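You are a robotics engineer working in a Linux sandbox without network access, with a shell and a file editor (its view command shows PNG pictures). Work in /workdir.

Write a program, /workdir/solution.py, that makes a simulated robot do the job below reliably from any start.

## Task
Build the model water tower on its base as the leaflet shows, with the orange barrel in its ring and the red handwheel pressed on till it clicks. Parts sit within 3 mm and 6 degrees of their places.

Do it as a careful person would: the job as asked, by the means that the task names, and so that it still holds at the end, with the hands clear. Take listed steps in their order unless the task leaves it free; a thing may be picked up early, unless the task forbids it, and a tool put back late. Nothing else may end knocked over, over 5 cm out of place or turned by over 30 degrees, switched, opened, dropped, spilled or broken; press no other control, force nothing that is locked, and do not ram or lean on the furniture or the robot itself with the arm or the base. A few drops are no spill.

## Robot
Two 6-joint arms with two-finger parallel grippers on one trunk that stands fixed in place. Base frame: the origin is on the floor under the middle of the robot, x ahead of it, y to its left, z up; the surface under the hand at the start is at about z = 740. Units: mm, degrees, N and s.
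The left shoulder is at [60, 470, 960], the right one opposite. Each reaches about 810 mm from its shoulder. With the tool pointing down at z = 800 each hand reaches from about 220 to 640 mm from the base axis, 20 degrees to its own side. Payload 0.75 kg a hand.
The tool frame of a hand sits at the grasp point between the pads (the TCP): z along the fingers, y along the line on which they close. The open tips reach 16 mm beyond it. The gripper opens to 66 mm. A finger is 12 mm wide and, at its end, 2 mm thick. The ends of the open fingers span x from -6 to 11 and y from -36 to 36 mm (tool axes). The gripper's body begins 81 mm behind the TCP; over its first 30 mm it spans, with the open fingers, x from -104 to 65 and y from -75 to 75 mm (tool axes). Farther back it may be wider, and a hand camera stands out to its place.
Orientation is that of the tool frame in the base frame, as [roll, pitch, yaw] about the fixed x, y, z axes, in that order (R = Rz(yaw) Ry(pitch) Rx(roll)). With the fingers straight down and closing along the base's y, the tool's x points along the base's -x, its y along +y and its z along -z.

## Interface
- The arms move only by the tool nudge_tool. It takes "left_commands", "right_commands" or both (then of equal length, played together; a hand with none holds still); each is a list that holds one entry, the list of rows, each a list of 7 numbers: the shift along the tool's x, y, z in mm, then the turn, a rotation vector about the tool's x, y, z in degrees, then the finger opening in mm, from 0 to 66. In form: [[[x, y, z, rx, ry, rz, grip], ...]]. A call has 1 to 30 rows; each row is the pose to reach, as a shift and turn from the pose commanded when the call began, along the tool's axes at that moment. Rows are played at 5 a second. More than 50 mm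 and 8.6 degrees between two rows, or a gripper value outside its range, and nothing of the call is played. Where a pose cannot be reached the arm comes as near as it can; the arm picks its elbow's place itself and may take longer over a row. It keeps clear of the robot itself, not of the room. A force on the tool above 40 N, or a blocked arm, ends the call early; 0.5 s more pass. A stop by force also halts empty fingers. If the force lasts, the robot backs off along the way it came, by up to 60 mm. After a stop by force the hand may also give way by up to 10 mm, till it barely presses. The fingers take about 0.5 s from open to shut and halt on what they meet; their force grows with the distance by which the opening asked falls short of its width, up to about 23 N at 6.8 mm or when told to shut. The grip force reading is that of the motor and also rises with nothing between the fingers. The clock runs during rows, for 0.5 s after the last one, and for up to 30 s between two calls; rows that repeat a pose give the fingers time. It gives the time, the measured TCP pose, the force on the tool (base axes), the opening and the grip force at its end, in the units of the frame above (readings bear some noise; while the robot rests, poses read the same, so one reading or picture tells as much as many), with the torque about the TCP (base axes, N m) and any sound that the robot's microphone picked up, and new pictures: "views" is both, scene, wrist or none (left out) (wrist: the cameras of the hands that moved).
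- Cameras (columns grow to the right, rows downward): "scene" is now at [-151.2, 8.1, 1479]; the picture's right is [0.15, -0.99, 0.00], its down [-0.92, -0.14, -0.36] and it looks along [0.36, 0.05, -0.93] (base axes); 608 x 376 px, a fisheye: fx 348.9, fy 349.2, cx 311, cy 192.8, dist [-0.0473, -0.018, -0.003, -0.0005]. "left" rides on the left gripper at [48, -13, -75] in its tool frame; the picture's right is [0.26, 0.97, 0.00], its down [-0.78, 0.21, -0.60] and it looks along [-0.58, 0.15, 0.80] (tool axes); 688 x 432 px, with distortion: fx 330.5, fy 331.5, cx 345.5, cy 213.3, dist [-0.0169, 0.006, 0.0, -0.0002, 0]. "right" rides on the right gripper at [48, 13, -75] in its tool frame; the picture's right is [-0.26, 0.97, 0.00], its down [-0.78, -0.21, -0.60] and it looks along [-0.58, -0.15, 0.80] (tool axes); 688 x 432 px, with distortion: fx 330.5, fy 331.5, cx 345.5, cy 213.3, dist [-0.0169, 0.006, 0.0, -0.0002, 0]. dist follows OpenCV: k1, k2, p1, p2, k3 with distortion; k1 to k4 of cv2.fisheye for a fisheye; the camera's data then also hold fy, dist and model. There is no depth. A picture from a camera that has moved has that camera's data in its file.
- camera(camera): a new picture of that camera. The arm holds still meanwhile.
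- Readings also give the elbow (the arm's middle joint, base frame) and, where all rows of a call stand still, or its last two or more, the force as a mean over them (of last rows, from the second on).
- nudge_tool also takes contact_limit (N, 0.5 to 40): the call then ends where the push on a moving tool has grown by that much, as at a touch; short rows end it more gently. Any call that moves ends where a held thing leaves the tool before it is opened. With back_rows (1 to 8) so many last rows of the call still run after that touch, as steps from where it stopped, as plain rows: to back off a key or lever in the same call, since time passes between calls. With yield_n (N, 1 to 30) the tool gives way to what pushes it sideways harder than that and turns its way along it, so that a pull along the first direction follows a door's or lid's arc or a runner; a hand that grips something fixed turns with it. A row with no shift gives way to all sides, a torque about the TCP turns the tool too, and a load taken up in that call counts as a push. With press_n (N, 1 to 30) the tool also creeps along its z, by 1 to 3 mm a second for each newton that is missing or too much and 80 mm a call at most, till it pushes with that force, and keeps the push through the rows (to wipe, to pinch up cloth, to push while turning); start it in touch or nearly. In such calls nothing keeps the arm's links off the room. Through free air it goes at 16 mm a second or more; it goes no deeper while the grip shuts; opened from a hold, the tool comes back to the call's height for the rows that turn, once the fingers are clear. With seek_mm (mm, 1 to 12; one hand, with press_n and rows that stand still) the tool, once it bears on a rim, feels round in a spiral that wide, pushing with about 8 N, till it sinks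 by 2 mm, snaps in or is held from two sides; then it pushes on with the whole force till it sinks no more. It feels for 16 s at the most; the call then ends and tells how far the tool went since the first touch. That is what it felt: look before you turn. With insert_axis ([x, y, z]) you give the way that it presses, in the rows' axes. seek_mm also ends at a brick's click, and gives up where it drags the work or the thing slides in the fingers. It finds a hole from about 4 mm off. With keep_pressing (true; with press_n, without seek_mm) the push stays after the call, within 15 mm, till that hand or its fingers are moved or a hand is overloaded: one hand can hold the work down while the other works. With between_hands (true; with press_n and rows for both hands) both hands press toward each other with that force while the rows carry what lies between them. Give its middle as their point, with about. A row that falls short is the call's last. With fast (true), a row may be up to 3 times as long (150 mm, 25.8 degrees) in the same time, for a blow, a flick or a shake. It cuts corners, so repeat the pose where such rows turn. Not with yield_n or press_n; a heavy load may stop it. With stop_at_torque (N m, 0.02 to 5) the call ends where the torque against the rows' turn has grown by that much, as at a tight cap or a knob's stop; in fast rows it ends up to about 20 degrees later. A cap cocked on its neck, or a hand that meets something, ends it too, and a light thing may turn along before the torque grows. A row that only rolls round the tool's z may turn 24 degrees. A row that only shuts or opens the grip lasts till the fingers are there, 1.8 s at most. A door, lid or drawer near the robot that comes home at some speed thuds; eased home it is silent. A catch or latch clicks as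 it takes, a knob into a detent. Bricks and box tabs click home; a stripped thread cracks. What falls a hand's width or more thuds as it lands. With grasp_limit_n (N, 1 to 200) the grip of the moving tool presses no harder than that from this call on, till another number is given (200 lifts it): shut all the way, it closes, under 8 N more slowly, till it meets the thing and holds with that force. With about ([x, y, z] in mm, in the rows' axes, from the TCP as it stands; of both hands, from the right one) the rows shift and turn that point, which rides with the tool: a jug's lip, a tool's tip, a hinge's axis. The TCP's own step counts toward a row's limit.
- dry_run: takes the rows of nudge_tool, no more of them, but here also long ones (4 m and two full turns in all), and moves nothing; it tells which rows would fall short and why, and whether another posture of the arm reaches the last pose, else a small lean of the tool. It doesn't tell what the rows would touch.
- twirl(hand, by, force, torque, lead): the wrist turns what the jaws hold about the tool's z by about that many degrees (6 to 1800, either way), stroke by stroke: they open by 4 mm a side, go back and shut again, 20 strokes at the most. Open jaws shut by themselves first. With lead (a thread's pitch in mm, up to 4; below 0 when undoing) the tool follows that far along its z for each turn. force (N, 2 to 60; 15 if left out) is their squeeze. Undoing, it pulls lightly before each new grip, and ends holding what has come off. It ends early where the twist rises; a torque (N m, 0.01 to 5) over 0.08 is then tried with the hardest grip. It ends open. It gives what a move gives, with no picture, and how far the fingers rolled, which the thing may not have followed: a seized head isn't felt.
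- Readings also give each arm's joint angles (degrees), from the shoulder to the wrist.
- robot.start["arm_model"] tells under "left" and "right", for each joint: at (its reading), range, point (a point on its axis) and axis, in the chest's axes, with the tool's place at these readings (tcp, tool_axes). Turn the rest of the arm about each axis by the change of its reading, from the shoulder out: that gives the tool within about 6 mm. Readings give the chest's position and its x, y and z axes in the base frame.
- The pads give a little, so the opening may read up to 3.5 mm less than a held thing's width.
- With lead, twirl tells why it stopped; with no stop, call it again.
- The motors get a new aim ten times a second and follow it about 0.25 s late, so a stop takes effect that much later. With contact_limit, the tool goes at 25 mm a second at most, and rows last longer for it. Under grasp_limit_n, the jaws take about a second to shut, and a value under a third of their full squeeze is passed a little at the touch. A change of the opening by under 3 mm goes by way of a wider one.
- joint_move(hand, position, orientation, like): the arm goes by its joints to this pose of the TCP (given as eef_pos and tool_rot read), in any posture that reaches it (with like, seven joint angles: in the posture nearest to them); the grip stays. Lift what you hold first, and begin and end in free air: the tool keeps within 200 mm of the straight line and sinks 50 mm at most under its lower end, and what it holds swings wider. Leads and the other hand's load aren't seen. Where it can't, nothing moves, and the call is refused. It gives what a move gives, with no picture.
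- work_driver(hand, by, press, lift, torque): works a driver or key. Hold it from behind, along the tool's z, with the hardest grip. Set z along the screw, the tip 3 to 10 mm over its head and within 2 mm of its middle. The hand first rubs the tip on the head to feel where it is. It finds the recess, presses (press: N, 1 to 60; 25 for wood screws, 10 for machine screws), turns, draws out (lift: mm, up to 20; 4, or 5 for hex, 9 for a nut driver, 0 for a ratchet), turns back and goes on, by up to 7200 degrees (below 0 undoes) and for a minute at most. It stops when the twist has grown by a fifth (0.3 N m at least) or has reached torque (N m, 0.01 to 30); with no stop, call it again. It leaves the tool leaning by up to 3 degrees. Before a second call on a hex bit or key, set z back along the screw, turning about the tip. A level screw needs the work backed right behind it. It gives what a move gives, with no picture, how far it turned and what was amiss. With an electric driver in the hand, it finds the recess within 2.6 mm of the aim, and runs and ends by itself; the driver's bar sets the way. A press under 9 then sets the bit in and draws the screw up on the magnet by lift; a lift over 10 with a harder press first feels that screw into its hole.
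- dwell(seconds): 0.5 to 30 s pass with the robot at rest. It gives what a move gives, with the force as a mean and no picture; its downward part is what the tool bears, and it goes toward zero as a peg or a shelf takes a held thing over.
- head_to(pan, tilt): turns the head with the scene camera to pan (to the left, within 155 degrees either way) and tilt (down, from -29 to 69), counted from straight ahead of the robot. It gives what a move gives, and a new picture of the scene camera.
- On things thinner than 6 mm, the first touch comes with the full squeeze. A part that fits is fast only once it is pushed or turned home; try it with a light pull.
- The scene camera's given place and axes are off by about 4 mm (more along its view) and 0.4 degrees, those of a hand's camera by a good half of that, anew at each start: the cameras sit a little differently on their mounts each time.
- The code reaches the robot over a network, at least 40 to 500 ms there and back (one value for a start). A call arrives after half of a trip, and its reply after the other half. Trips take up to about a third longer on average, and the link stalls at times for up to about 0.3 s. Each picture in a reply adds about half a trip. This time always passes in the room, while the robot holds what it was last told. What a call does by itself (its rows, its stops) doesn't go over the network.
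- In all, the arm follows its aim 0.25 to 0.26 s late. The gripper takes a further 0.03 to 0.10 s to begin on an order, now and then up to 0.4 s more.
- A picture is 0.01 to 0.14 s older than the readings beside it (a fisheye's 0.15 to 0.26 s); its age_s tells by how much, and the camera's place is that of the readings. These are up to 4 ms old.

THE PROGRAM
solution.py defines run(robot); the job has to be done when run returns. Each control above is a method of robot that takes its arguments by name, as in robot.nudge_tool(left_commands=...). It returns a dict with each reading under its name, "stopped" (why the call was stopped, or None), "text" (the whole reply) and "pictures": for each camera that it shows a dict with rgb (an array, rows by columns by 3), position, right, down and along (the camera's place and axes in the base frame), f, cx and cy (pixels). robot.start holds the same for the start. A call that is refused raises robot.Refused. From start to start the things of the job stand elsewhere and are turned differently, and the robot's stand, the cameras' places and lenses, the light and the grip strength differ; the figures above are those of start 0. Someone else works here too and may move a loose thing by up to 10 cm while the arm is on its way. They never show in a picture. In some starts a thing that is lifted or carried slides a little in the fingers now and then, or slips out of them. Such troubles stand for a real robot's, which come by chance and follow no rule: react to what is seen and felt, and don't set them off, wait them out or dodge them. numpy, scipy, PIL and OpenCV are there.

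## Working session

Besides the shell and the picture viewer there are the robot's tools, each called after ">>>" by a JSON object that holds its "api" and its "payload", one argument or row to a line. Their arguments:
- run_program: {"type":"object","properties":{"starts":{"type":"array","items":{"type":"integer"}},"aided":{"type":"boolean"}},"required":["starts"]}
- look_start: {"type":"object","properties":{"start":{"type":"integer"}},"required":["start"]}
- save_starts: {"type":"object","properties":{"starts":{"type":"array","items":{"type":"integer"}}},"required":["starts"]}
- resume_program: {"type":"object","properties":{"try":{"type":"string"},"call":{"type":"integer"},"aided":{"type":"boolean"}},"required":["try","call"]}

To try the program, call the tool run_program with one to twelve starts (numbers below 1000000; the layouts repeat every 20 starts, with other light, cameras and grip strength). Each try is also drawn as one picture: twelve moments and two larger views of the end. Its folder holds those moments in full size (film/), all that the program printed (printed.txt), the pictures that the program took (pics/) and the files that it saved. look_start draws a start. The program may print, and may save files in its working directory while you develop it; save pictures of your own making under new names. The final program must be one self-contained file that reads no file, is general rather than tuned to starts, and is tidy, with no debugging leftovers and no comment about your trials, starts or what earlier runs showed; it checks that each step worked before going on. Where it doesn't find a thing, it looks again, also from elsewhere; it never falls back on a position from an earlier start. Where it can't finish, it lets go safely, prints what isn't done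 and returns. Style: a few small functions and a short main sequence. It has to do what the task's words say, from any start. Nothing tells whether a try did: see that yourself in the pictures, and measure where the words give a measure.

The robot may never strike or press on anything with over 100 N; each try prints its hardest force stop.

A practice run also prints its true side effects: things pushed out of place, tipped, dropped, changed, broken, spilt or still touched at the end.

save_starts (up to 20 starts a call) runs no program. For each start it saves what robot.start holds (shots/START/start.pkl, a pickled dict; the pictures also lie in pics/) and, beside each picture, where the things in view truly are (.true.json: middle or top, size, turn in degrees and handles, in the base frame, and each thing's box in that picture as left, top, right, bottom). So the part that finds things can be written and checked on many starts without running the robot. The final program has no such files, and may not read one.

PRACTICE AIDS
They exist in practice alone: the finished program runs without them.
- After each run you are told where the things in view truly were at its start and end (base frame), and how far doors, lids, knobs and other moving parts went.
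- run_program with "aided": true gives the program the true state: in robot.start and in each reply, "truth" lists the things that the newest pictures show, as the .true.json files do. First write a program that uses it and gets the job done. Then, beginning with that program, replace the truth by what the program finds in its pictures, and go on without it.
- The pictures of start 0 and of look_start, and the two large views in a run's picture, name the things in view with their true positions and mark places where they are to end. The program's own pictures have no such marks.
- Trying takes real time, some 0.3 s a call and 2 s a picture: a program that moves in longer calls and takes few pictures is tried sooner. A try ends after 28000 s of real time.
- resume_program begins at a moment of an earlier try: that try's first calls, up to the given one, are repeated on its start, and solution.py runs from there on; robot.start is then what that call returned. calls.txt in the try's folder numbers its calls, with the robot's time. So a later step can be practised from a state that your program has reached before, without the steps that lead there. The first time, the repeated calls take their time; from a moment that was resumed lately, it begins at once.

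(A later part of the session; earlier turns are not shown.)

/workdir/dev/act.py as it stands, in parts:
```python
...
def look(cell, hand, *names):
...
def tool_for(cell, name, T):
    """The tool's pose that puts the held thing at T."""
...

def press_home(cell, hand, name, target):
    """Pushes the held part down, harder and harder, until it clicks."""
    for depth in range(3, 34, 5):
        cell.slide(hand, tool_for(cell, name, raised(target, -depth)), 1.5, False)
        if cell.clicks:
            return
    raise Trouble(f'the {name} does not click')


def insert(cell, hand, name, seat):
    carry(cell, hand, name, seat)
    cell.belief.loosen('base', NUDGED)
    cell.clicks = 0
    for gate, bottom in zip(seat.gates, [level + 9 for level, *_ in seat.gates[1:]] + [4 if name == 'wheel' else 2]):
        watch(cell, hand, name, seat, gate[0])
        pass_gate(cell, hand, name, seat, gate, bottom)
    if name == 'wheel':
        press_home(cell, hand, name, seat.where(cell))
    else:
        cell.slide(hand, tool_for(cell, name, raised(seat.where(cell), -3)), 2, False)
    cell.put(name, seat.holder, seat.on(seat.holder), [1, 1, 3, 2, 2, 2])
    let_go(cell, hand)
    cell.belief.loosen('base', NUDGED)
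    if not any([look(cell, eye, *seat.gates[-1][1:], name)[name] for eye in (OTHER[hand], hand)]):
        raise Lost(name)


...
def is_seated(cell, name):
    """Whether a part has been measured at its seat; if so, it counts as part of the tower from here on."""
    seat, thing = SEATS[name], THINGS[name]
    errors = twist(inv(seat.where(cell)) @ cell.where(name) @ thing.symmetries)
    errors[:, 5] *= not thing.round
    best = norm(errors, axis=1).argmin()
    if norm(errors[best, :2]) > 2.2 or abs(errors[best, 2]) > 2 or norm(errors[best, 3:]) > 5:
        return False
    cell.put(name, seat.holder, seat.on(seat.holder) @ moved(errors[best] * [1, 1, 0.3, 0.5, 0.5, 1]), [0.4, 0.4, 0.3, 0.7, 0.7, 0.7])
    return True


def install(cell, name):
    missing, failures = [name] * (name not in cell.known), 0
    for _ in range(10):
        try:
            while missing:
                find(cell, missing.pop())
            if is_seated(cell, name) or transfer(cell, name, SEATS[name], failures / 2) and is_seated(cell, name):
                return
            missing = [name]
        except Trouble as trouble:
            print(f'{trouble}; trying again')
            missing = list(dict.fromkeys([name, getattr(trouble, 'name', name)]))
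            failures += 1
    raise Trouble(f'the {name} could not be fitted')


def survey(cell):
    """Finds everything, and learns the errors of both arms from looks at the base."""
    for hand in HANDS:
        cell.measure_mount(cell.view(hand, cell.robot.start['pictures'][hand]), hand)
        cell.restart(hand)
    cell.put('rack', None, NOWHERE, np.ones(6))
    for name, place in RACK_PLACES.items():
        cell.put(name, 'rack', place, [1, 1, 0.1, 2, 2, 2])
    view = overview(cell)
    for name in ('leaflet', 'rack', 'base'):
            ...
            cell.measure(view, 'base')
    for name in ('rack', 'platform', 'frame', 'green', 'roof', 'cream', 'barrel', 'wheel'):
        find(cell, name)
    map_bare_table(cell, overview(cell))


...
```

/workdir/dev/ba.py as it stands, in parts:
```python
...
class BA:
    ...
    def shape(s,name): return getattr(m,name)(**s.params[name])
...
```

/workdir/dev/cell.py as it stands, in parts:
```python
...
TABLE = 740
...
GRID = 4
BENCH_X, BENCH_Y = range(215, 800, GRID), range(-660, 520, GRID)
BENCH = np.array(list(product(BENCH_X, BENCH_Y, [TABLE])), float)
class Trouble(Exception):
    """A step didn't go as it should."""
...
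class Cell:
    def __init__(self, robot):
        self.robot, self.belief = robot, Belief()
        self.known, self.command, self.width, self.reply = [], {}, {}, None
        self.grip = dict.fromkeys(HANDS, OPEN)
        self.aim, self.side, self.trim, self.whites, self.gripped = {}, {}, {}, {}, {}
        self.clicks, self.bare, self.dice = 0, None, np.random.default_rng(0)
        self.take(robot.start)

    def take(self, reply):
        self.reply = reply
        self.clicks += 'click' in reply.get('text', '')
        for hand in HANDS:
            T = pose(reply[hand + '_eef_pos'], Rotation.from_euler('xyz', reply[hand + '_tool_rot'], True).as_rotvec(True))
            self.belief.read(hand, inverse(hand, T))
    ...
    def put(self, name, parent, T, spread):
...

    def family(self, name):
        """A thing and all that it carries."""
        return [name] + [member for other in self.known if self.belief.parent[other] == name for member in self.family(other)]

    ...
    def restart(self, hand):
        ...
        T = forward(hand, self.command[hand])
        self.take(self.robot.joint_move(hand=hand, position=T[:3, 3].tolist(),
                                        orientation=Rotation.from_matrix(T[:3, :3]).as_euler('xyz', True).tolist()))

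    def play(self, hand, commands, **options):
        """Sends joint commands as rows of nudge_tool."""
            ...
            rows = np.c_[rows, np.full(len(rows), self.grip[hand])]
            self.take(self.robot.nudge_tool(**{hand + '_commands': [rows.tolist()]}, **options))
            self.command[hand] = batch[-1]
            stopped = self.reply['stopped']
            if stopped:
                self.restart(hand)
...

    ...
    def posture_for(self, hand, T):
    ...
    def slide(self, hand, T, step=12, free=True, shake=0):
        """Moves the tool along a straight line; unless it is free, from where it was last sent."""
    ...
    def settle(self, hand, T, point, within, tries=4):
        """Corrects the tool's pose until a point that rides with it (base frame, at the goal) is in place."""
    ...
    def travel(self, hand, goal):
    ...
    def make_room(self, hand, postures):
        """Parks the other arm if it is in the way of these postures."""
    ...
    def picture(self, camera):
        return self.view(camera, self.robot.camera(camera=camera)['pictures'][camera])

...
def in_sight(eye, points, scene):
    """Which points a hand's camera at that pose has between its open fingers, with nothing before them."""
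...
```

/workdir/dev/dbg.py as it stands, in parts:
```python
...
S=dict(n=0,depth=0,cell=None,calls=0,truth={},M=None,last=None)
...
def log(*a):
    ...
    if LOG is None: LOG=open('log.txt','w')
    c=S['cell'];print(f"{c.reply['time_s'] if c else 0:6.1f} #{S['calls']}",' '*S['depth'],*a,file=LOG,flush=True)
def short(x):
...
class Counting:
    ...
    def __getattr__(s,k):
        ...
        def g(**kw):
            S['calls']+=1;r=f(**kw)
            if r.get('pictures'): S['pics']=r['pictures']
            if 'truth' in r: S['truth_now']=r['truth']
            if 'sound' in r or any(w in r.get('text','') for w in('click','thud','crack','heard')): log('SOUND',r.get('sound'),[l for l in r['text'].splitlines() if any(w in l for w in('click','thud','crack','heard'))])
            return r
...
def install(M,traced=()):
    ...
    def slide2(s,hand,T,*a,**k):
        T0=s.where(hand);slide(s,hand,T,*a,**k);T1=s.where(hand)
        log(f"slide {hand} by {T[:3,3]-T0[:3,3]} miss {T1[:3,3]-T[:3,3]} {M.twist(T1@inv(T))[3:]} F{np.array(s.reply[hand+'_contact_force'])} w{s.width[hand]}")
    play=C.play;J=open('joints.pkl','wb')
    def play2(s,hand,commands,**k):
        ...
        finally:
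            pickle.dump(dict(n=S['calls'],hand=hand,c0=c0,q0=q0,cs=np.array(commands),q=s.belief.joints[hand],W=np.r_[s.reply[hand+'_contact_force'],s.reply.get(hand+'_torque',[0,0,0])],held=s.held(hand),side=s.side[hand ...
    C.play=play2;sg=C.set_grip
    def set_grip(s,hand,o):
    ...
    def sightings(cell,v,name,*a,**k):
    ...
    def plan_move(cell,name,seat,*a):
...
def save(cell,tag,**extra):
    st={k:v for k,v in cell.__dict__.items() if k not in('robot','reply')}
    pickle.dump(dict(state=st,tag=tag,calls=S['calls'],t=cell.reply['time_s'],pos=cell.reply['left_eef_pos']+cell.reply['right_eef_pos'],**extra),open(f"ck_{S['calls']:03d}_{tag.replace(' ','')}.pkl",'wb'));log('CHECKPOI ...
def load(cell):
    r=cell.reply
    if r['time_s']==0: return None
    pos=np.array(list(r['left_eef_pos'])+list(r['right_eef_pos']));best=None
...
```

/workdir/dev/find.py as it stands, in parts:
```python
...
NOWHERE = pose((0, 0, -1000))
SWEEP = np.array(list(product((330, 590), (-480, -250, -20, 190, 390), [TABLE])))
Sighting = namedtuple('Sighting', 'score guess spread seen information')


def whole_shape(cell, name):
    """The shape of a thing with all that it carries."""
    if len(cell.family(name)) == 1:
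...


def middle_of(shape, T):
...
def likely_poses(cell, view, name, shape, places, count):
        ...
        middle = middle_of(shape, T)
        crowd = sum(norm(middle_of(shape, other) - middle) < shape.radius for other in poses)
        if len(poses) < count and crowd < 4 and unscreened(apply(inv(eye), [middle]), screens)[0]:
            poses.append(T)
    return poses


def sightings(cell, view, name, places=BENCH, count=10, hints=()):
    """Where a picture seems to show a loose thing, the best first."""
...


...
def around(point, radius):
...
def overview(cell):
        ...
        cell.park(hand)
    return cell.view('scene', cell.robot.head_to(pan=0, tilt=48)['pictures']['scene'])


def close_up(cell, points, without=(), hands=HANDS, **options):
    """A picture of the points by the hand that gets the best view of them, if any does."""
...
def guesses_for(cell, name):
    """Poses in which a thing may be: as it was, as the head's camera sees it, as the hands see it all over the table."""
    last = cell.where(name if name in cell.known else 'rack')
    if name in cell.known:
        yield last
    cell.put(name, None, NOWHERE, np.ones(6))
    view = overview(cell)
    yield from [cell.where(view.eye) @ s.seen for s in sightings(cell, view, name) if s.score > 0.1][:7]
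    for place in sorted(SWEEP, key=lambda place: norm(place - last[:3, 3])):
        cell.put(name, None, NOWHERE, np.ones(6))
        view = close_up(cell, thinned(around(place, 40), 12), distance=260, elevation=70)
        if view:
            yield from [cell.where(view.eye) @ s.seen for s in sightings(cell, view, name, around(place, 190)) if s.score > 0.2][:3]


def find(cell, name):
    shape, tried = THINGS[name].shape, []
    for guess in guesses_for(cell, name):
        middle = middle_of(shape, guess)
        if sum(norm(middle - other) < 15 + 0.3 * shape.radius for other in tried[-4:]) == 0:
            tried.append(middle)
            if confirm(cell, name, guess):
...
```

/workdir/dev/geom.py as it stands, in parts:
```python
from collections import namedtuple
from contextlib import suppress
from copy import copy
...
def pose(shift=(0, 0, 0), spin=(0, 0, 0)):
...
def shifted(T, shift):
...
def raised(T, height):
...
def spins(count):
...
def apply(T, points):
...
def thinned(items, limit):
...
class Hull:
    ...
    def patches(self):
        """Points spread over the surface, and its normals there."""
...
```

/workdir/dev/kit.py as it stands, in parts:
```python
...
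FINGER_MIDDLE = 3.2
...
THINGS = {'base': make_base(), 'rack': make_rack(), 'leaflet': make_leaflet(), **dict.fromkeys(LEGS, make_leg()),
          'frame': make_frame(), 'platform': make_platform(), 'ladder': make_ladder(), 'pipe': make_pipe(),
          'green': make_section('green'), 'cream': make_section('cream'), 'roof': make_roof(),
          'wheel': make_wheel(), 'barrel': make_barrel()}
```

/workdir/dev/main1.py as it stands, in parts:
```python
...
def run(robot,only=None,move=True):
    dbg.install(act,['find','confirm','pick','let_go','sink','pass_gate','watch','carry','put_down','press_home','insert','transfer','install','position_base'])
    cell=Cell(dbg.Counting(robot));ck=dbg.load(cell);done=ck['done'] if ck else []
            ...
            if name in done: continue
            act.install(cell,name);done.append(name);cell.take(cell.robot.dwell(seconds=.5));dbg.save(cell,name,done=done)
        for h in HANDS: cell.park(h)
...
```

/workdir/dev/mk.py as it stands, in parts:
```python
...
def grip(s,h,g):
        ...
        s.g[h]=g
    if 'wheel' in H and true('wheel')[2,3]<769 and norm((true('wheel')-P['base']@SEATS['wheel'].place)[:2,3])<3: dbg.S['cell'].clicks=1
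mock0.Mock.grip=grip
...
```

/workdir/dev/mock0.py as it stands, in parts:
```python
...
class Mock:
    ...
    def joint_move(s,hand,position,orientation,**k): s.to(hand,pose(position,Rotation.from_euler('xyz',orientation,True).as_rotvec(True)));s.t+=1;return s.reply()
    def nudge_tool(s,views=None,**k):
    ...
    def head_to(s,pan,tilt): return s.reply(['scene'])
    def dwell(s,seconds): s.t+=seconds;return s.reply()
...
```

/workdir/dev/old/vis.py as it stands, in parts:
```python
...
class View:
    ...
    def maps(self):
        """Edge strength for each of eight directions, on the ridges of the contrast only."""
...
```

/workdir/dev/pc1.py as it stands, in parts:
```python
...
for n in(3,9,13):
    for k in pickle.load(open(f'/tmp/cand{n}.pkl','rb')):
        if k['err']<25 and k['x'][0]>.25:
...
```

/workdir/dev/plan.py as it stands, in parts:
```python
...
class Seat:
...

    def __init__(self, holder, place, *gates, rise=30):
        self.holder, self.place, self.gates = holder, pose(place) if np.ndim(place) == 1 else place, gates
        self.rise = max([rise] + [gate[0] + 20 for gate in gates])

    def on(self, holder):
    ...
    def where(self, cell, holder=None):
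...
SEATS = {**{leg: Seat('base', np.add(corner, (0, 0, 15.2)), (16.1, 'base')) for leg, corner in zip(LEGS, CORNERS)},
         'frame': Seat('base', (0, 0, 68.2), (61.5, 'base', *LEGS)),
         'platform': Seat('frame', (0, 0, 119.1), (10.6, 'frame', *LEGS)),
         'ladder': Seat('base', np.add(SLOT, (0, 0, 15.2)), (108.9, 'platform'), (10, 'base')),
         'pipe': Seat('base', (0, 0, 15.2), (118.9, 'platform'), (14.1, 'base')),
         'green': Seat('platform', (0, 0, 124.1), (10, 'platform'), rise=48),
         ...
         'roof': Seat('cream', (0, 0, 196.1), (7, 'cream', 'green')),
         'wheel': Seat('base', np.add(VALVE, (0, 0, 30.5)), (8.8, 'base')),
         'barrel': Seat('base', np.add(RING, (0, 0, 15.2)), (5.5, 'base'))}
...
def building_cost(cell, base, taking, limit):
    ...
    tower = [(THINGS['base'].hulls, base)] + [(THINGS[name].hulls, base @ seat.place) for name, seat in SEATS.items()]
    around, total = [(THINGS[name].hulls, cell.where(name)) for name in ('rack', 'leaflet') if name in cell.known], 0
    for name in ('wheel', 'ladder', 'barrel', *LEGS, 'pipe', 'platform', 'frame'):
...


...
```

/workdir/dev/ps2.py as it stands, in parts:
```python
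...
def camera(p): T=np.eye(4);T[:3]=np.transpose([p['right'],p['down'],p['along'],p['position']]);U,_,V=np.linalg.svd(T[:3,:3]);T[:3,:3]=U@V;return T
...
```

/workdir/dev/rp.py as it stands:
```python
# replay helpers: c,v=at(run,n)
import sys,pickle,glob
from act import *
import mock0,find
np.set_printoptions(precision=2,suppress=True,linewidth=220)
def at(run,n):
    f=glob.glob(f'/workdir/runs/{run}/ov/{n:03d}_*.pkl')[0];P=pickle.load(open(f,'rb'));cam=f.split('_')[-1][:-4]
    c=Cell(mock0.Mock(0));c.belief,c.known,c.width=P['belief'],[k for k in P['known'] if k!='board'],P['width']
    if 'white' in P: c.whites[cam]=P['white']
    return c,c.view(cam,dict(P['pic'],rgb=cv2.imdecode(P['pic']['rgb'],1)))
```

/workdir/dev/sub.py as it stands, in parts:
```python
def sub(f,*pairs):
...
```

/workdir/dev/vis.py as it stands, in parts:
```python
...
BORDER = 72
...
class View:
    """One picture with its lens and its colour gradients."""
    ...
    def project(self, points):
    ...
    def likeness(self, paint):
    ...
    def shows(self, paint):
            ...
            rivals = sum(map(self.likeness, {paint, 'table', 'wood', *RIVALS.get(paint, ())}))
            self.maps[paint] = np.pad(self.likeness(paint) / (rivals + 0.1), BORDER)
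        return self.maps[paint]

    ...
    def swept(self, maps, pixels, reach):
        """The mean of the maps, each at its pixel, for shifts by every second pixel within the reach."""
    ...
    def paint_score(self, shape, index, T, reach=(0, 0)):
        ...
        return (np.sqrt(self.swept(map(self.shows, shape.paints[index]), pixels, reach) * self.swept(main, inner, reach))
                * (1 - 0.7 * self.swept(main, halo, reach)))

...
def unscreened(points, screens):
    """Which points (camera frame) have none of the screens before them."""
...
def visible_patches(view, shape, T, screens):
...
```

View /workdir/dev/v/a.png

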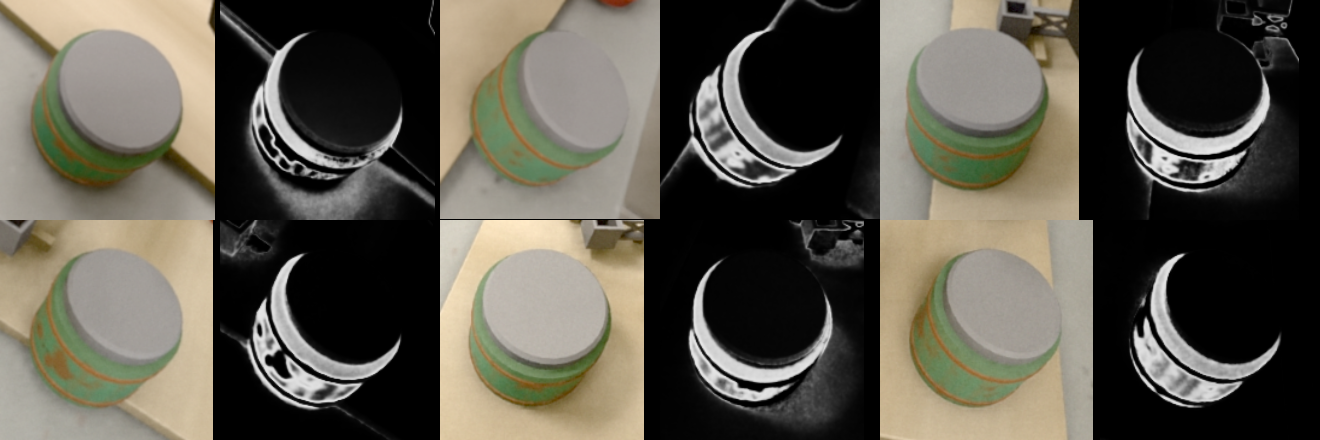

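```bash
cd /workdir/dev; ls /tmp/cand*; cat > d3.py <<'E'
import pickle,vis
from find import *
np.set_printoptions(precision=2,suppress=True,linewidth=220)
C=sum([pickle.load(open(f'/tmp/cand{n}.pkl','rb')) for n in(3,9,13)],[])
def ps(v,sh,i,T,k,h):
    def shows(p):
        m=v.shows(p);return cv2.morphologyEx(m,cv2.MORPH_CLOSE,np.ones((k,k))) if k>1 else m
    M={p:shows(p) for p in set(sh.paints)}
    pixels=v.project(apply(T,sh.patches[i]));corners=v.project(apply(T,sh.corners));rays=spins(16)[:,:2,0];rim=corners[(corners@rays.T).argmax(0)]
    halo=rim+rays*(3+.08*np.ptp(rim,axis=0).min());main=repeat(M[sh.solids[0].paint]);inner=pixels[sh.paints[i]==sh.solids[0].paint]
    return (np.sqrt(v.swept(map(M.get,sh.paints[i]),pixels,(0,0))*v.swept(main,inner,(0,0)))*(1-h*v.swept(main,halo,(0,0)))).item()
for name in ['platform','frame','green','cream','roof','wheel','barrel']:
    good=[c for c in C if c['name']==name and c['err']<8 and c['dev'][0]>.42];bad=sorted([c for c in C if c['name']==name and c['err']>=25],key=lambda c:-c['x'][0])[:25]
    R={}
    for c in good+bad:
        v=View(c['pic']);v.white=c['white'];sh=THINGS[name].shape;T=c['x'][3];i=visible_patches(v,sh,T,c['screens'])
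        for k,h in((1,.7),(1,1),(5,1),(7,1)): R.setdefault((k,h),[]).append(c['dev'][0]*ps(v,sh,i,T,k,h)*min(1,c['dev'][2]/40))
    print(name,len(good),*[f"{k}: {np.percentile(r[:len(good)],[0,20,50])} bad {np.sort(r[len(good):])[::-1][[0,2]]}" for k,r in R.items()],sep='\n   ')
E
python3 d3.py
```

```text
/tmp/cand13.pkl
/tmp/cand3.pkl
/tmp/cand9.pkl
platform
   1
   (1, 0.7): [0.28 0.28 0.28] bad [0.32 0.19]
   (1, 1): [0.28 0.28 0.28] bad [0.32 0.18]
   (5, 1): [0.3 0.3 0.3] bad [0.38 0.18]
   (7, 1): [0.32 0.32 0.32] bad [0.41 0.22]
frame
   6
   (1, 0.7): [0.24 0.25 0.29] bad [0.34 0.25]
   (1, 1): [0.24 0.24 0.28] bad [0.3  0.24]
   (5, 1): [0.26 0.27 0.3 ] bad [0.32 0.25]
   (7, 1): [0.27 0.27 0.31] bad [0.32 0.25]
green
   9
   (1, 0.7): [0.25 0.26 0.31] bad [0.3  0.23]
   (1, 1): [0.25 0.26 0.31] bad [0.28 0.23]
   (5, 1): [0.3  0.32 0.35] bad [0.32 0.26]
   (7, 1): [0.3  0.35 0.39] bad [0.34 0.27]
cream
   1
   (1, 0.7): [0.32 0.32 0.32] bad [0.25 0.2 ]
   (1, 1): [0.32 0.32 0.32] bad [0.24 0.2 ]
   (5, 1): [0.35 0.35 0.35] bad [0.26 0.2 ]
   (7, 1): [0.36 0.36 0.36] bad [0.25 0.21]
roof
   4
   (1, 0.7): [0.42 0.47 0.51] bad [0.5  0.33]
   (1, 1): [0.42 0.47 0.51] bad [0.5  0.33]
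   (5, 1): [0.46 0.49 0.54] bad [0.51 0.34]
   (7, 1): [0.47 0.5  0.56] bad [0.51 0.34]
wheel
   9
   (1, 0.7): [0.34 0.44 0.56] bad [0.45 0.37]
   (1, 1): [0.34 0.43 0.56] bad [0.44 0.35]
   (5, 1): [0.44 0.53 0.59] bad [0.44 0.34]
   (7, 1): [0.44 0.58 0.66] bad [0.44 0.33]
barrel
   9
   (1, 0.7): [0.4  0.54 0.61] bad [0.43 0.35]
   (1, 1): [0.4  0.54 0.59] bad [0.43 0.33]
   (5, 1): [0.4  0.55 0.62] bad [0.43 0.35]
   (7, 1): [0.4  0.55 0.62] bad [0.43 0.36]
```

```bash
cd /workdir/dev; cat sub.py; cat mock0.py; grep -n "SOUND" ../runs/018_*/log.txt ../runs/014_*/log.txt | cut -c1-220 | head; sed -n 1,3p ../runs/018_start1/calls.txt | cut -c1-200
```

```text
def sub(f,*pairs):
    f='/workdir/dev/'+f;s=open(f).read()
    for a,b in pairs:
        assert a in s,(f,a)
        s=s.replace(a,b)
    open(f,'w').write(s)
import sys,pickle,json,copy
sys.path.insert(0,'/workdir/dev')
from arm import *
class Refused(Exception): pass
class Mock:
    Refused=Refused
    def __init__(s,n):
        s.start=pickle.load(open(f'/workdir/shots/{n}/start.pkl','rb'));s.truth=json.load(open(f'/workdir/shots/{n}/pics/000_scene.true.json'))['things'];s.start['truth']=s.truth
        s.pics=dict(s.start['pictures']);s.t=0;s.calls=0;s.npics=0;s.g={h:66 for h in HANDS}
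        s.cmd={h:pose(s.start[h+'_eef_pos'],Rotation.from_euler('xyz',s.start[h+'_tool_rot'],True).as_rotvec(True)) for h in HANDS}
        s.q={h:inverse(h,s.cmd[h]) for h in HANDS}
    def to(s,h,T):
        s.cmd[h]=T;q=inverse(h,T);assert np.isfinite(q).all();m,w=friction_band(h,q);s.q[h]=np.clip(s.q[h],q+m-w,q+m+w)
    def reply(s,cams=()):
        s.calls+=1;s.npics+=len(cams);r=dict(time_s=s.t,stopped=None,text='',truth=s.truth,pictures={c:s.pics[c] for c in cams})
        for h in HANDS:
            T=forward(h,s.q[h]);r[h+'_eef_pos']=T[:3,3].round(1).tolist();r[h+'_tool_rot']=Rotation.from_matrix(T[:3,:3]).as_euler('xyz',True).round(1).tolist();r[h+'_gripper_width']=s.g[h];r[h+'_contact_force']=[0,0,0]
        return r
    def joint_move(s,hand,position,orientation,**k): s.to(hand,pose(position,Rotation.from_euler('xyz',orientation,True).as_rotvec(True)));s.t+=1;return s.reply()
    def nudge_tool(s,views=None,**k):
        json.dumps(k)
        for h in HANDS:
            if h+'_commands' in k:
                rows=k[h+'_commands'][0];assert 1<=len(rows)<=30;T0=s.cmd[h]
                for r in rows:
                    T=T0@moved(r[:6]);d=twist(inv(s.cmd[h])@T);assert norm(d[:3])<50 and norm(d[3:])<8.6 and 0<=r[6]<=66,d;s.to(h,T);s.grip(h,r[6])
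                s.t+=.2*len(rows)+.7;cam=h
        return s.reply([cam] if views else [])
    def grip(s,h,g): s.g[h]=g
    def head_to(s,pan,tilt): return s.reply(['scene'])
    def dwell(s,seconds): s.t+=seconds;return s.reply()
    def camera(s,camera): s.npics+=1;return dict(pictures={camera:s.pics[camera]},text='')
../runs/018_start13/log.txt:196: 283.2 #136      SOUND None ['heard: snap']
../runs/018_start13/log.txt:209: 298.6 #144       SOUND None ['heard: pop']
../runs/018_start13/log.txt:213: 308.2 #148     SOUND None ['heard: snap']
../runs/018_start13/log.txt:246: 345.0 #170     SOUND None ['heard: pop']
../runs/018_start13/log.txt:336: 447.1 #227      SOUND None ['heard: snap']
../runs/018_start3/log.txt:177: 306.8 #121      SOUND None ['heard: snap']
../runs/018_start3/log.txt:185: 315.4 #127     SOUND None ['heard: pop']
1 1.1 s joint_move
2 2.3 s joint_move
3 5.5 s nudge_tool
```

```bash
cd /workdir/dev; cat > e1.py <<'E'
from sub import sub
sub('vis.py',
("""            self.maps[paint] = np.pad(self.likeness(paint) / (rivals + 0.1), BORDER)
""","""            sure = cv2.morphologyEx(self.likeness(paint) / (rivals + 0.1), cv2.MORPH_CLOSE, np.ones((5, 5)))
            self.maps[paint] = np.pad(sure, BORDER)
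"""),
("(1 - 0.7 * self.swept(main, halo, reach)))","(1 - self.swept(main, halo, reach)))"))
sub('cell.py',
("""        self.clicks, self.bare, self.dice = 0, None, np.random.default_rng(0)
        self.take(robot.start)

    def take(self, reply):
        self.reply = reply
        self.clicks += 'click' in reply.get('text', '')
        for hand in HANDS:
""","""        self.clicked, self.bare, self.dice = False, None, np.random.default_rng(0)
        self.take(robot.start)

    def call(self, control, **arguments):
        try:
            reply = getattr(self.robot, control)(**arguments)
        except self.robot.Refused as refusal:
            raise Trouble(f'{control} was refused: {refusal}')
        self.take(reply)
        return reply

    def take(self, reply):
        for sound in re.findall('click|snap|pop', ' '.join(re.findall('heard.*', reply.get('text', '')))):
            self.clicked = sound != 'pop'
        for hand in HANDS if 'left_eef_pos' in reply else ():
"""),
("self.known, self.command, self.width, self.reply = [], {}, {}, None","self.known, self.command, self.width = [], {}, {}"),
("""        self.take(self.robot.joint_move(hand=hand, position=T[:3, 3].tolist(),
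                                        orientation=Rotation.from_matrix(T[:3, :3]).as_euler('xyz', True).tolist()))
""","""        self.call('joint_move', hand=hand, position=T[:3, 3].tolist(),
                  orientation=Rotation.from_matrix(T[:3, :3]).as_euler('xyz', True).tolist())
"""),
("def play(self, hand, commands, **options):","def play(self, hand, commands):"),
("""            self.take(self.robot.nudge_tool(**{hand + '_commands': [rows.tolist()]}, **options))
            self.command[hand] = batch[-1]
            stopped = self.reply['stopped']
""","""            stopped = self.call('nudge_tool', **{hand + '_commands': [rows.tolist()]})['stopped']
            self.command[hand] = batch[-1]
"""),
("self.robot.camera(camera=camera)['pictures']","self.call('camera', camera=camera)['pictures']"),
("""    def family(self, name):
""","""    def root(self, name):
        \"\"\"The loose thing that carries the named one, or that one itself.\"\"\"
        return self.root(self.belief.parent[name]) if self.belief.parent[name] in THINGS else name

    def family(self, name):
"""),
("range(-660, 520, GRID)","range(-660, 560, GRID)"))
sub('geom.py',("from collections import namedtuple\n","import re\nfrom collections import namedtuple\n"))
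sub('find.py',
("SWEEP = np.array(list(product((330, 590), (-480, -250, -20, 190, 390), [TABLE])))\n",""),
("cell.robot.head_to(pan=0, tilt=48)","cell.call('head_to', pan=0, tilt=48)"),
("""        crowd = sum(norm(middle_of(shape, other) - middle) < shape.radius for other in poses)
        if len(poses) < count and crowd < 4 and unscreened(apply(inv(eye), [middle]), screens)[0]:
""","""        crowd = sum(norm(middle_of(shape, other) - middle) < max(shape.radius, 45) for other in poses)
        if len(poses) < count and crowd < 4 and len(around(middle, 40)) and unscreened(apply(inv(eye), [middle]), screens)[0]:
"""),
("places=BENCH, count=10,","places=BENCH, count=14,"),
("""    last = cell.where(name if name in cell.known else 'rack')
    if name in cell.known:
        yield last
    cell.put(name, None, NOWHERE, np.ones(6))
    view = overview(cell)
    yield from [cell.where(view.eye) @ s.seen for s in sightings(cell, view, name) if s.score > 0.1][:7]
    for place in sorted(SWEEP, key=lambda place: norm(place - last[:3, 3])):
        cell.put(name, None, NOWHERE, np.ones(6))
        view = close_up(cell, thinned(around(place, 40), 12), distance=260, elevation=70)
        if view:
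            yield from [cell.where(view.eye) @ s.seen for s in sightings(cell, view, name, around(place, 190)) if s.score > 0.2][:3]
""","""    last, unseen = cell.where(name), BENCH[::37]
    if not is_missing(cell, name):
        yield last
    forget(cell, name)
    view = overview(cell)
    yield from [cell.where(view.eye) @ s.seen for s in sightings(cell, view, name) if s.score > 0.1][:8]
    while len(unseen) > 60:
        forget(cell, name)
        nearest = unseen[norm(unseen - last[:3, 3], axis=1).argmin()]
        place = unseen[norm(unseen - nearest, axis=1) < 170].mean(0)
        view = close_up(cell, thinned(around(place, 60), 12), distance=340, elevation=70)
        unseen = unseen[(norm(unseen - place, axis=1) > 70) & (norm(unseen - nearest, axis=1) > 40)]
        if view:
            unseen = unseen[~in_sight(cell.where(view.eye), unseen, []) | (norm(unseen - place, axis=1) > 230)]
            yield from [cell.where(view.eye) @ s.seen for s in sightings(cell, view, name, around(place, 260)) if s.score > 0.2][:3]
"""),
("""def whole_shape(cell, name):
""","""def forget(cell, name):
    cell.put(name, None, NOWHERE, np.ones(6))


def is_missing(cell, name):
    return cell.where(name)[2, 3] < 0


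def whole_shape(cell, name):
"""),
("""    cell.put(name, None, NOWHERE, np.ones(6))
    raise Trouble(f'the {name} is nowhere""","""    forget(cell, name)
    raise Trouble(f'the {name} is nowhere"""),
("""    shape, tried = THINGS[name].shape, []
    for guess in guesses_for(cell, name):
        middle = middle_of(shape, guess)
        if sum(norm(middle - other) < 15 + 0.3 * shape.radius for other in tried[-4:]) == 0:
""","""    shape, tried = THINGS[name].shape, []
    for guess in guesses_for(cell, name):
        middle = middle_of(shape, guess)
        if all(norm(middle - other) > 15 + 0.3 * shape.radius for other in tried[-4:]):
"""))
sub('act.py',
('''def press_home(cell, hand, name, target):
    """Pushes the held part down, harder and harder, until it clicks."""
    for depth in range(3, 34, 5):
        cell.slide(hand, tool_for(cell, name, raised(target, -depth)), 1.5, False)
        if cell.clicks:
            return
    raise Trouble(f'the {name} does not click')


''',''),
("""    cell.clicks = 0
    for gate, bottom in zip(seat.gates, [level + 9 for level, *_ in seat.gates[1:]] + [4 if name == 'wheel' else 2]):
""","""    cell.clicked &= name != 'wheel'
    for gate, bottom in zip(seat.gates, [level + 9 for level, *_ in seat.gates[1:]] + [2 + seat.catch]):
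"""),
("""    if name == 'wheel':
        press_home(cell, hand, name, seat.where(cell))
    else:
        cell.slide(hand, tool_for(cell, name, raised(seat.where(cell), -3)), 2, False)
""","""    cell.slide(hand, tool_for(cell, name, raised(seat.where(cell), -3)), 2, False)
"""),
("""    if norm(errors[best, :2]) > 2.2 or abs(errors[best, 2]) > 2 or norm(errors[best, 3:]) > 5:
        return False
""","""    slack = 1 + seat.catch / 2 if seat.catch else 1
    if norm(errors[best, :2]) > 2.2 * slack or abs(errors[best, 2]) > 2.2 * slack or norm(errors[best, 3:]) > 5 * slack:
        return False
"""),
("""    missing, failures = [name] * (name not in cell.known), 0
""","""    missing, failures = [name] * is_missing(cell, name), 0
"""),
("""            missing = list(dict.fromkeys([name, getattr(trouble, 'name', name)]))
""","""            missing = list(dict.fromkeys([name, cell.root(name), getattr(trouble, 'name', name)]))
"""),
("""def survey(cell):
""",'''def press_wheel(cell):
    """Pushes the handwheel down with shut fingertips, harder and harder, until it has clicked."""
    for depth in (6, 12, 20, 30):
        if cell.clicked:
            return
        move = plan_move(cell, 'wheel', SEATS['wheel'], 0)
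        hand, tool = move.hand, cell.where('wheel') @ move.symmetry @ move.grip.tool
        cell.make_room(hand, cell.posture_for(hand, np.array([raised(tool, 40), tool])))
        cell.travel(hand, cell.posture_for(hand, raised(tool, 40)))
        look(cell, hand, 'base', 'wheel')
        cell.set_grip(hand, 0)
        tips = (tool @ pose((FINGER_MIDDLE, 0, 16)))[:3, 3]
        tool = shifted(tool, apply(cell.where('wheel'), [(0, 0, 10)])[0] - tips)
        cell.settle(hand, raised(tool, 8), tips, 1)
        cell.slide(hand, raised(tool, -depth), 1.5, False)
        cell.slide(hand, raised(tool, 40), 8, False)
        cell.set_grip(hand, OPEN)
    if not cell.clicked:
        raise Trouble('the wheel does not click')


def survey(cell):
'''),
("""    cell.put('rack', None, NOWHERE, np.ones(6))
""","""    for name in THINGS:
        forget(cell, name)
"""),
("""    for name in ('rack', 'platform', 'frame', 'green', 'roof', 'cream', 'barrel', 'wheel'):
        find(cell, name)
""","""    find(cell, 'rack')
    for name in ('platform', 'frame', 'green', 'roof', 'cream', 'barrel', 'wheel'):
        with suppress(Trouble):
            find(cell, name)
"""))
sub('plan.py',
("def __init__(self, holder, place, *gates, rise=30):","def __init__(self, holder, place, *gates, rise=30, catch=0):"),
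("        self.rise = max([rise] + [gate[0] + 20 for gate in gates])\n","        self.rise, self.catch = max([rise] + [gate[0] + 20 for gate in gates]), catch\n"),
("""(height above the place, what holds the gate, more things to go by).\"\"\"""","""(height above the place, what holds the gate, more things to go by).
    A catch may hold it up so far above its place.\"\"\""""),
("(0, 0, 30.5)), (8.8, 'base')),","(0, 0, 30.5)), (8.8, 'base'), catch=3),"),
("for name in ('rack', 'leaflet') if name in cell.known], 0","for name in ('rack', 'leaflet')], 0"))
sub('dbg.py',
("S['calls']+=1;r=f(**kw)\n","S['calls']+=1;r=f(**kw)\n            if 'left_eef_pos' in r: S['reply']=r\n            if k=='camera' and not S.get('keys'): S['keys']=1;log('KEYS',list(r))\n"),
("""c=S['cell'];print(f"{c.reply['time_s'] if c else 0:6.1f}""","""c=S.get('reply');print(f"{c['time_s'] if c else 0:6.1f}"""),
("s.reply[","S['reply']["),("s.reply.get","S['reply'].get"),("cell.reply[","S['reply']["),("r=cell.reply\n","r=S['reply']=cell.robot.start\n"))
sub('main1.py',("'press_home'","'press_wheel'"),("cell.take(cell.robot.dwell(seconds=.5));","name=='wheel' and act.press_wheel(cell);cell.call('dwell',seconds=.5);"))
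sub('mk.py',("dbg.S['cell'].clicks=1","dbg.S['cell'].clicked=True"))
E
python3 e1.py; python3 - <<'E'
import sys;sys.path.insert(0,'/workdir/dev')
from rp import *
import time
c,v=at('018_start1',60)
for name in ('barrel','wheel'):
    t=time.time();print([(round(s.score,2),(c.where(v.eye)@s.seen)[:3,3].astype(int).tolist()) for s in sightings(c,v,name)],time.time()-t)
E
(python3 mk.py 3 & python3 mk.py 13; wait) 2>&1 | tail
```

```text
[(np.float64(0.3), [397, 419, 762]), (np.float64(0.29), [397, 419, 762]), (np.float64(0.27), [414, 433, 735]), (np.float64(0.22), [567, 241, 754]), (np.float64(0.17), [423, 438, 760]), (np.float64(0.16), [557, 227, 757]), (np.float64(0.14), [569, 231, 748]), (np.float64(0.12), [834, 495, 755]), (np.float64(0.12), [829, 492, 759]), (np.float64(0.12), [834, 495, 755]), (np.float64(0.1), [833, 462, 746]), (np.float64(0.0), [604, 193, 778]), (np.float64(0.0), [589, 232, 759]), (np.float64(0.0), [523, 237, 759])] 1.1120548248291016
[(np.float64(0.39), [485, 399, 755]), (np.float64(0.38), [485, 401, 754]), (np.float64(0.37), [484, 402, 755]), (np.float64(0.37), [487, 401, 757]), (np.float64(0.16), [839, 346, 785]), (np.float64(0.15), [815, 496, 749]), (np.float64(0.13), [817, 397, 759]), (np.float64(0.12), [405, 431, 752]), (np.float64(0.12), [409, 420, 755]), (np.float64(0.11), [400, 431, 755]), (np.float64(0.09), [841, 348, 792]), (np.float64(0.09), [399, 431, 752]), (np.float64(0.04), [845, 366, 774]), (np.float64(0.02), [817, 468, 760])] 1.565117359161377
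    ~~~~~~~~~^^^
  File "/workdir/dev/main1.py", line 13, in run
    act.install(cell,name);done.append(name);name=='wheel' and act.press_wheel(cell);cell.call('dwell',seconds=.5);dbg.save(cell,name,done=done)
    ~~~~~~~~~~~^^^^^^^^^^^
  File "/workdir/dev/dbg.py", line 24, in g
    r=f(*a,**k)
  File "/workdir/dev/act.py", line 181, in install
    missing, failures = [name] * is_missing(cell, name), 0
                        ~~~~~~~^~~~~~~~~~~~~~~~~~~~~~~~
TypeError: can't multiply sequence by non-int of type 'numpy.bool'
```

```bash
cd /workdir/dev; python3 - <<'E'
from sub import sub
sub('act.py',("missing, failures = [name] * is_missing(cell, name), 0","missing, failures = [name] if is_missing(cell, name) else [], 0"))
E
(python3 mk.py 3 & python3 mk.py 13; wait) 2>&1 | tail; cat > ../solution.py <<'E'
import sys
sys.path.insert(0,'/workdir/dev')
import main1
def run(robot): main1.run(robot)
E
```

```text
done 14 cpu 45
13 sim 707 calls 331 pics 164 bas:r0 leg:l10 leg:l20 leg:l0 leg:l20 fra:r0 pla:r0 lad:l10 pip:l20 gre:r0 cre:r10 roo:r10 whe:l30 bar:l60
done 14 cpu 107
3 sim 751 calls 335 pics 164 leg:l10 leg:l30 leg:l30 leg:l60 fra:r0 pla:r0 lad:l30 pip:l40 gre:r0 cre:r10 roo:r10 whe~:l10 whe:r40 bar:l60
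```

>>> {"api": "run_program", "payload": {
  "starts": [1,3,13,6]
}}

```text
start 1: the program ran to its end; ended at 1058 s after 546 calls; force stops 0; side effects: none; picture: runs/019_start1/film.png
truly, at the start (base frame, mm): tower base middle [531.0, 25.0, 759.0], turned 3.0 degrees; tower leg middle [580.0, 320.0, 805.0], turned -90.0 degrees; tower leg middle [580.0, 267.0, 805.0], turned -90.0 degrees; tower leg middle [580.0, 214.0, 805.0], turned -90.0 degrees; tower leg middle [580.0, 161.0, 805.0], turned -90.0 degrees; grey brace frame middle [582.0, -218.0, 762.0], turned -56.0 degrees; tower platform middle [605.0, -383.0, 767.0], turned 104.0 degrees; blue standpipe middle [505.0, 300.0, 816.0], turned -90.0 degrees; yellow model ladder middle [509.0, 200.0, 815.0], turned -90.0 degrees; green tank section middle [359.0, -245.0, 766.0], turned -102.0 degrees; cream tank section middle [476.0, -506.0, 761.0], turned 106.0 degrees; red tank roof middle [364.0, -386.0, 766.0], turned 63.0 degrees; orange model barrel middle [413.0, 421.0, 756.0], turned 65.0 degrees; red handwheel middle [497.0, 398.0, 746.0], turned 176.0 degrees; tank board middle [505.0, -310.0, 748.0], turned -90.0 degrees
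truly, at the end (base frame, mm): tower base middle [486.0, 24.0, 759.0], turned -28.0 degrees; tower leg middle [503.0, -17.0, 811.0], turned -28.0 degrees; tower leg middle [474.0, 80.0, 811.0], turned -28.0 degrees; tower leg middle [440.0, 17.0, 811.0], turned 152.0 degrees; grey brace frame middle [488.0, 32.0, 816.0], turned -28.0 degrees; tower platform middle [485.0, 26.0, 869.0], turned -28.0 degrees; blue standpipe middle [502.0, 301.0, 816.0], turned -88.0 degrees; yellow model ladder middle [581.0, 168.0, 768.0], turned 161.0 degrees; green tank section middle [359.0, -245.0, 766.0], turned -102.0 degrees; cream tank section middle [476.0, -506.0, 761.0], turned 106.0 degrees; red tank roof middle [364.0, -386.0, 766.0], turned 63.0 degrees; orange model barrel middle [413.0, 421.0, 756.0], turned 65.0 degrees; red handwheel middle [497.0, 398.0, 746.0], turned 176.0 degrees; girder board middle [504.0, 241.0, 753.0], turned -88.0 degrees; water tower leaflet middle [789.0, -73.0, 873.0], turned -87.0 degrees; green rag middle [677.0, 526.0, 761.0], its own corners [[682.0, 586.0, 742.0], [595.0, 551.0, 742.0], [752.0, 547.0, 764.0], [779.0, 538.0, 741.0]], 24% lying open
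the ladder is not where it should be; trying again
the left arm cannot reach far enough; trying again
there is no way to grip the ladder; trying again
the ladder is nowhere to be seen; trying again
there is no way to grip the ladder; trying again
there is no way to grip the ladder; trying again
there is no way to grip the ladder; trying again
there is no way to grip the ladder; trying again
there is no way to grip the ladder; trying again
there is no way to grip the ladder; trying again
GAVE UP: the ladder could not be fitted
done 7 cpu 227

start 3: the program ran to its end; ended at 9926 s after 9862 calls; force stops 0; side effects: none; picture: runs/019_start3/film.png
truly, at the start (base frame, mm): tower base middle [394.0, -76.0, 759.0], turned -105.0 degrees; tower leg middle [480.0, 270.0, 805.0], turned -90.0 degrees; tower leg middle [480.0, 217.0, 805.0], turned -90.0 degrees; tower leg middle [480.0, 164.0, 805.0], turned -90.0 degrees; tower leg middle [480.0, 111.0, 805.0], turned -90.0 degrees; grey brace frame middle [450.0, -307.0, 765.0], turned 21.0 degrees; tower platform middle [460.0, -542.0, 756.0], turned -2.0 degrees; blue standpipe middle [405.0, 250.0, 816.0], turned -90.0 degrees; yellow model ladder middle [409.0, 150.0, 815.0], turned -90.0 degrees; green tank section middle [335.0, -267.0, 769.0], turned -90.0 degrees; cream tank section middle [334.0, -386.0, 769.0], turned 91.0 degrees; red tank roof middle [343.0, -511.0, 767.0], turned -80.0 degrees; orange model barrel middle [535.0, 143.0, 751.0], turned -87.0 degrees; red handwheel middle [526.0, 202.0, 747.0], turned 98.0 degrees; tank board middle [410.0, -362.0, 748.0], turned -90.0 degrees; girder board middle [405.0, 190.0, 753.0], turned -90.0 degrees
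truly, at the end (base frame, mm): tower base middle [396.0, -78.0, 759.0], turned -106.0 degrees; tower leg middle [429.0, -123.0, 811.0], turned -16.0 degrees; tower leg middle [448.0, -54.0, 811.0], turned -16.0 degrees; tower leg middle [379.0, -35.0, 811.0], turned -16.0 degrees; grey brace frame middle [404.0, -79.0, 816.0], turned 75.0 degrees; tower platform middle [398.0, -78.0, 869.0], turned -106.0 degrees; blue standpipe middle [404.0, -80.0, 822.0], turned -49.0 degrees; yellow model ladder middle [348.0, -63.0, 821.0], turned -106.0 degrees; green tank section middle [405.0, -80.0, 884.0], turned 0.0 degrees; cream tank section middle [405.0, -80.0, 920.0], turned -60.0 degrees; red tank roof middle [405.0, -81.0, 955.0], turned 159.0 degrees; orange model barrel middle [390.0, 1.0, 770.0], turned 20.0 degrees; red handwheel middle [355.0, -142.0, 776.0], turned -171.0 degrees; tank board middle [410.0, -362.0, 748.0], turned -90.0 degrees; girder board middle [403.0, 178.0, 753.0], turned -90.0 degrees; green rag middle [577.0, 476.0, 761.0], its own corners [[582.0, 536.0, 742.0], [495.0, 501.0, 742.0], [652.0, 497.0, 764.0], [679.0, 488.0, 741.0]], 24% lying open
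the ladder is not where it should be; trying again
the cream is not where it should be; trying again
the cream is not where it should be; trying again
the barrel does not go in; trying again
done 14 cpu 236

start 13: the program ran to its end; ended at 1016 s after 642 calls; force stops 0; side effects: none; picture: runs/019_start13/film.png
truly, at the start (base frame, mm): tower base middle [340.0, -18.0, 759.0], turned -180.0 degrees; tower leg middle [480.0, 320.0, 805.0], turned -90.0 degrees; tower leg middle [480.0, 267.0, 805.0], turned -90.0 degrees; tower leg middle [480.0, 214.0, 805.0], turned -90.0 degrees; tower leg middle [480.0, 161.0, 805.0], turned -90.0 degrees; grey brace frame middle [465.0, -240.0, 765.0], turned -90.0 degrees; tower platform middle [503.0, -459.0, 760.0], turned -143.0 degrees; blue standpipe middle [405.0, 300.0, 816.0], turned -90.0 degrees; yellow model ladder middle [409.0, 200.0, 815.0], turned -90.0 degrees; green tank section middle [368.0, -183.0, 769.0], turned -28.0 degrees; cream tank section middle [589.0, -274.0, 761.0], turned 55.0 degrees; red tank roof middle [314.0, -357.0, 768.0], turned -32.0 degrees; orange model barrel middle [535.0, 304.0, 751.0], turned -92.0 degrees; red handwheel middle [325.0, 90.0, 746.0], turned -102.0 degrees; girder board middle [405.0, 240.0, 753.0], turned -90.0 degrees; water tower leaflet middle [682.0, 73.0, 873.0], turned -85.0 degrees
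truly, at the end (base frame, mm): tower base middle [380.0, -18.0, 759.0], turned -180.0 degrees; tower leg middle [345.0, -62.0, 811.0], turned -90.0 degrees; tower leg middle [345.0, 10.0, 811.0], turned 180.0 degrees; tower leg middle [417.0, -61.0, 811.0], turned -90.0 degrees; tower leg middle [416.0, 11.0, 811.0], turned 90.0 degrees; grey brace frame middle [381.0, -26.0, 816.0], turned 0.0 degrees; tower platform middle [381.0, -19.0, 869.0], turned -179.0 degrees; blue standpipe middle [380.0, -25.0, 822.0], turned -78.0 degrees; yellow model ladder middle [378.0, 32.0, 826.0], turned -179.0 degrees; green tank section middle [381.0, -25.0, 884.0], turned 4.0 degrees; cream tank section middle [382.0, -25.0, 920.0], turned 26.0 degrees; red tank roof middle [382.0, -25.0, 955.0], turned 133.0 degrees; orange model barrel middle [455.0, 10.0, 770.0], turned 64.0 degrees; red handwheel middle [306.0, 4.0, 776.0], turned 64.0 degrees; tank board middle [405.0, -310.0, 748.0], turned -90.0 degrees; girder board middle [400.0, 242.0, 753.0], turned -89.0 degrees
the ladder is not where it should be; trying again
the green is not where it should be; trying again
done 14 cpu 111

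start 6: the program ran to its end; ended at 1228 s after 681 calls; force stops 0; side effects: none; picture: runs/019_start6/film.png
truly, at the start (base frame, mm): tower base middle [438.0, -17.0, 759.0], turned -92.0 degrees; tower leg middle [480.0, 320.0, 805.0], turned -90.0 degrees; tower leg middle [480.0, 267.0, 805.0], turned -90.0 degrees; tower leg middle [480.0, 214.0, 805.0], turned -90.0 degrees; tower leg middle [480.0, 161.0, 805.0], turned -90.0 degrees; grey brace frame middle [392.0, -190.0, 761.0], turned -64.0 degrees; tower platform middle [506.0, -378.0, 767.0], turned -26.0 degrees; blue standpipe middle [405.0, 300.0, 816.0], turned -90.0 degrees; yellow model ladder middle [409.0, 200.0, 815.0], turned -90.0 degrees; green tank section middle [299.0, 57.0, 761.0], turned 142.0 degrees; cream tank section middle [304.0, -361.0, 769.0], turned 98.0 degrees; red tank roof middle [304.0, -493.0, 760.0], turned 92.0 degrees; orange model barrel middle [546.0, 189.0, 751.0], turned -86.0 degrees; red handwheel middle [430.0, 120.0, 747.0], turned 113.0 degrees; girder board middle [405.0, 240.0, 753.0], turned -90.0 degrees; tank board middle [405.0, -310.0, 748.0], turned -90.0 degrees
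truly, at the end (base frame, mm): tower base middle [439.0, -17.0, 759.0], turned -92.0 degrees; tower leg middle [482.0, -53.0, 811.0], turned -92.0 degrees; tower leg middle [410.0, -51.0, 811.0], turned 88.0 degrees; tower leg middle [484.0, 19.0, 811.0], turned 88.0 degrees; tower leg middle [412.0, 21.0, 811.0], turned 176.0 degrees; grey brace frame middle [447.0, -16.0, 816.0], turned -2.0 degrees; tower platform middle [441.0, -16.0, 869.0], turned -92.0 degrees; blue standpipe middle [447.0, -16.0, 822.0], turned -61.0 degrees; yellow model ladder middle [388.0, -14.0, 821.0], turned -92.0 degrees; green tank section middle [448.0, -16.0, 884.0], turned -161.0 degrees; cream tank section middle [448.0, -16.0, 920.0], turned -9.0 degrees; red tank roof middle [448.0, -16.0, 955.0], turned -74.0 degrees; orange model barrel middle [415.0, 59.0, 770.0], turned 72.0 degrees; red handwheel middle [414.0, -89.0, 776.0], turned 56.0 degrees; tank board middle [405.0, -310.0, 748.0], turned -90.0 degrees; girder board middle [402.0, 242.0, 753.0], turned -89.0 degrees
the ladder is not where it should be; trying again
the ladder is not where it should be; trying again
the cream is not where it should be; trying again
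the cream is not where it should be; trying again
the cream is not where it should be; trying again
there is no way to grip the barrel; trying again
there is no way to grip the barrel; trying again
done 14 cpu 153
```

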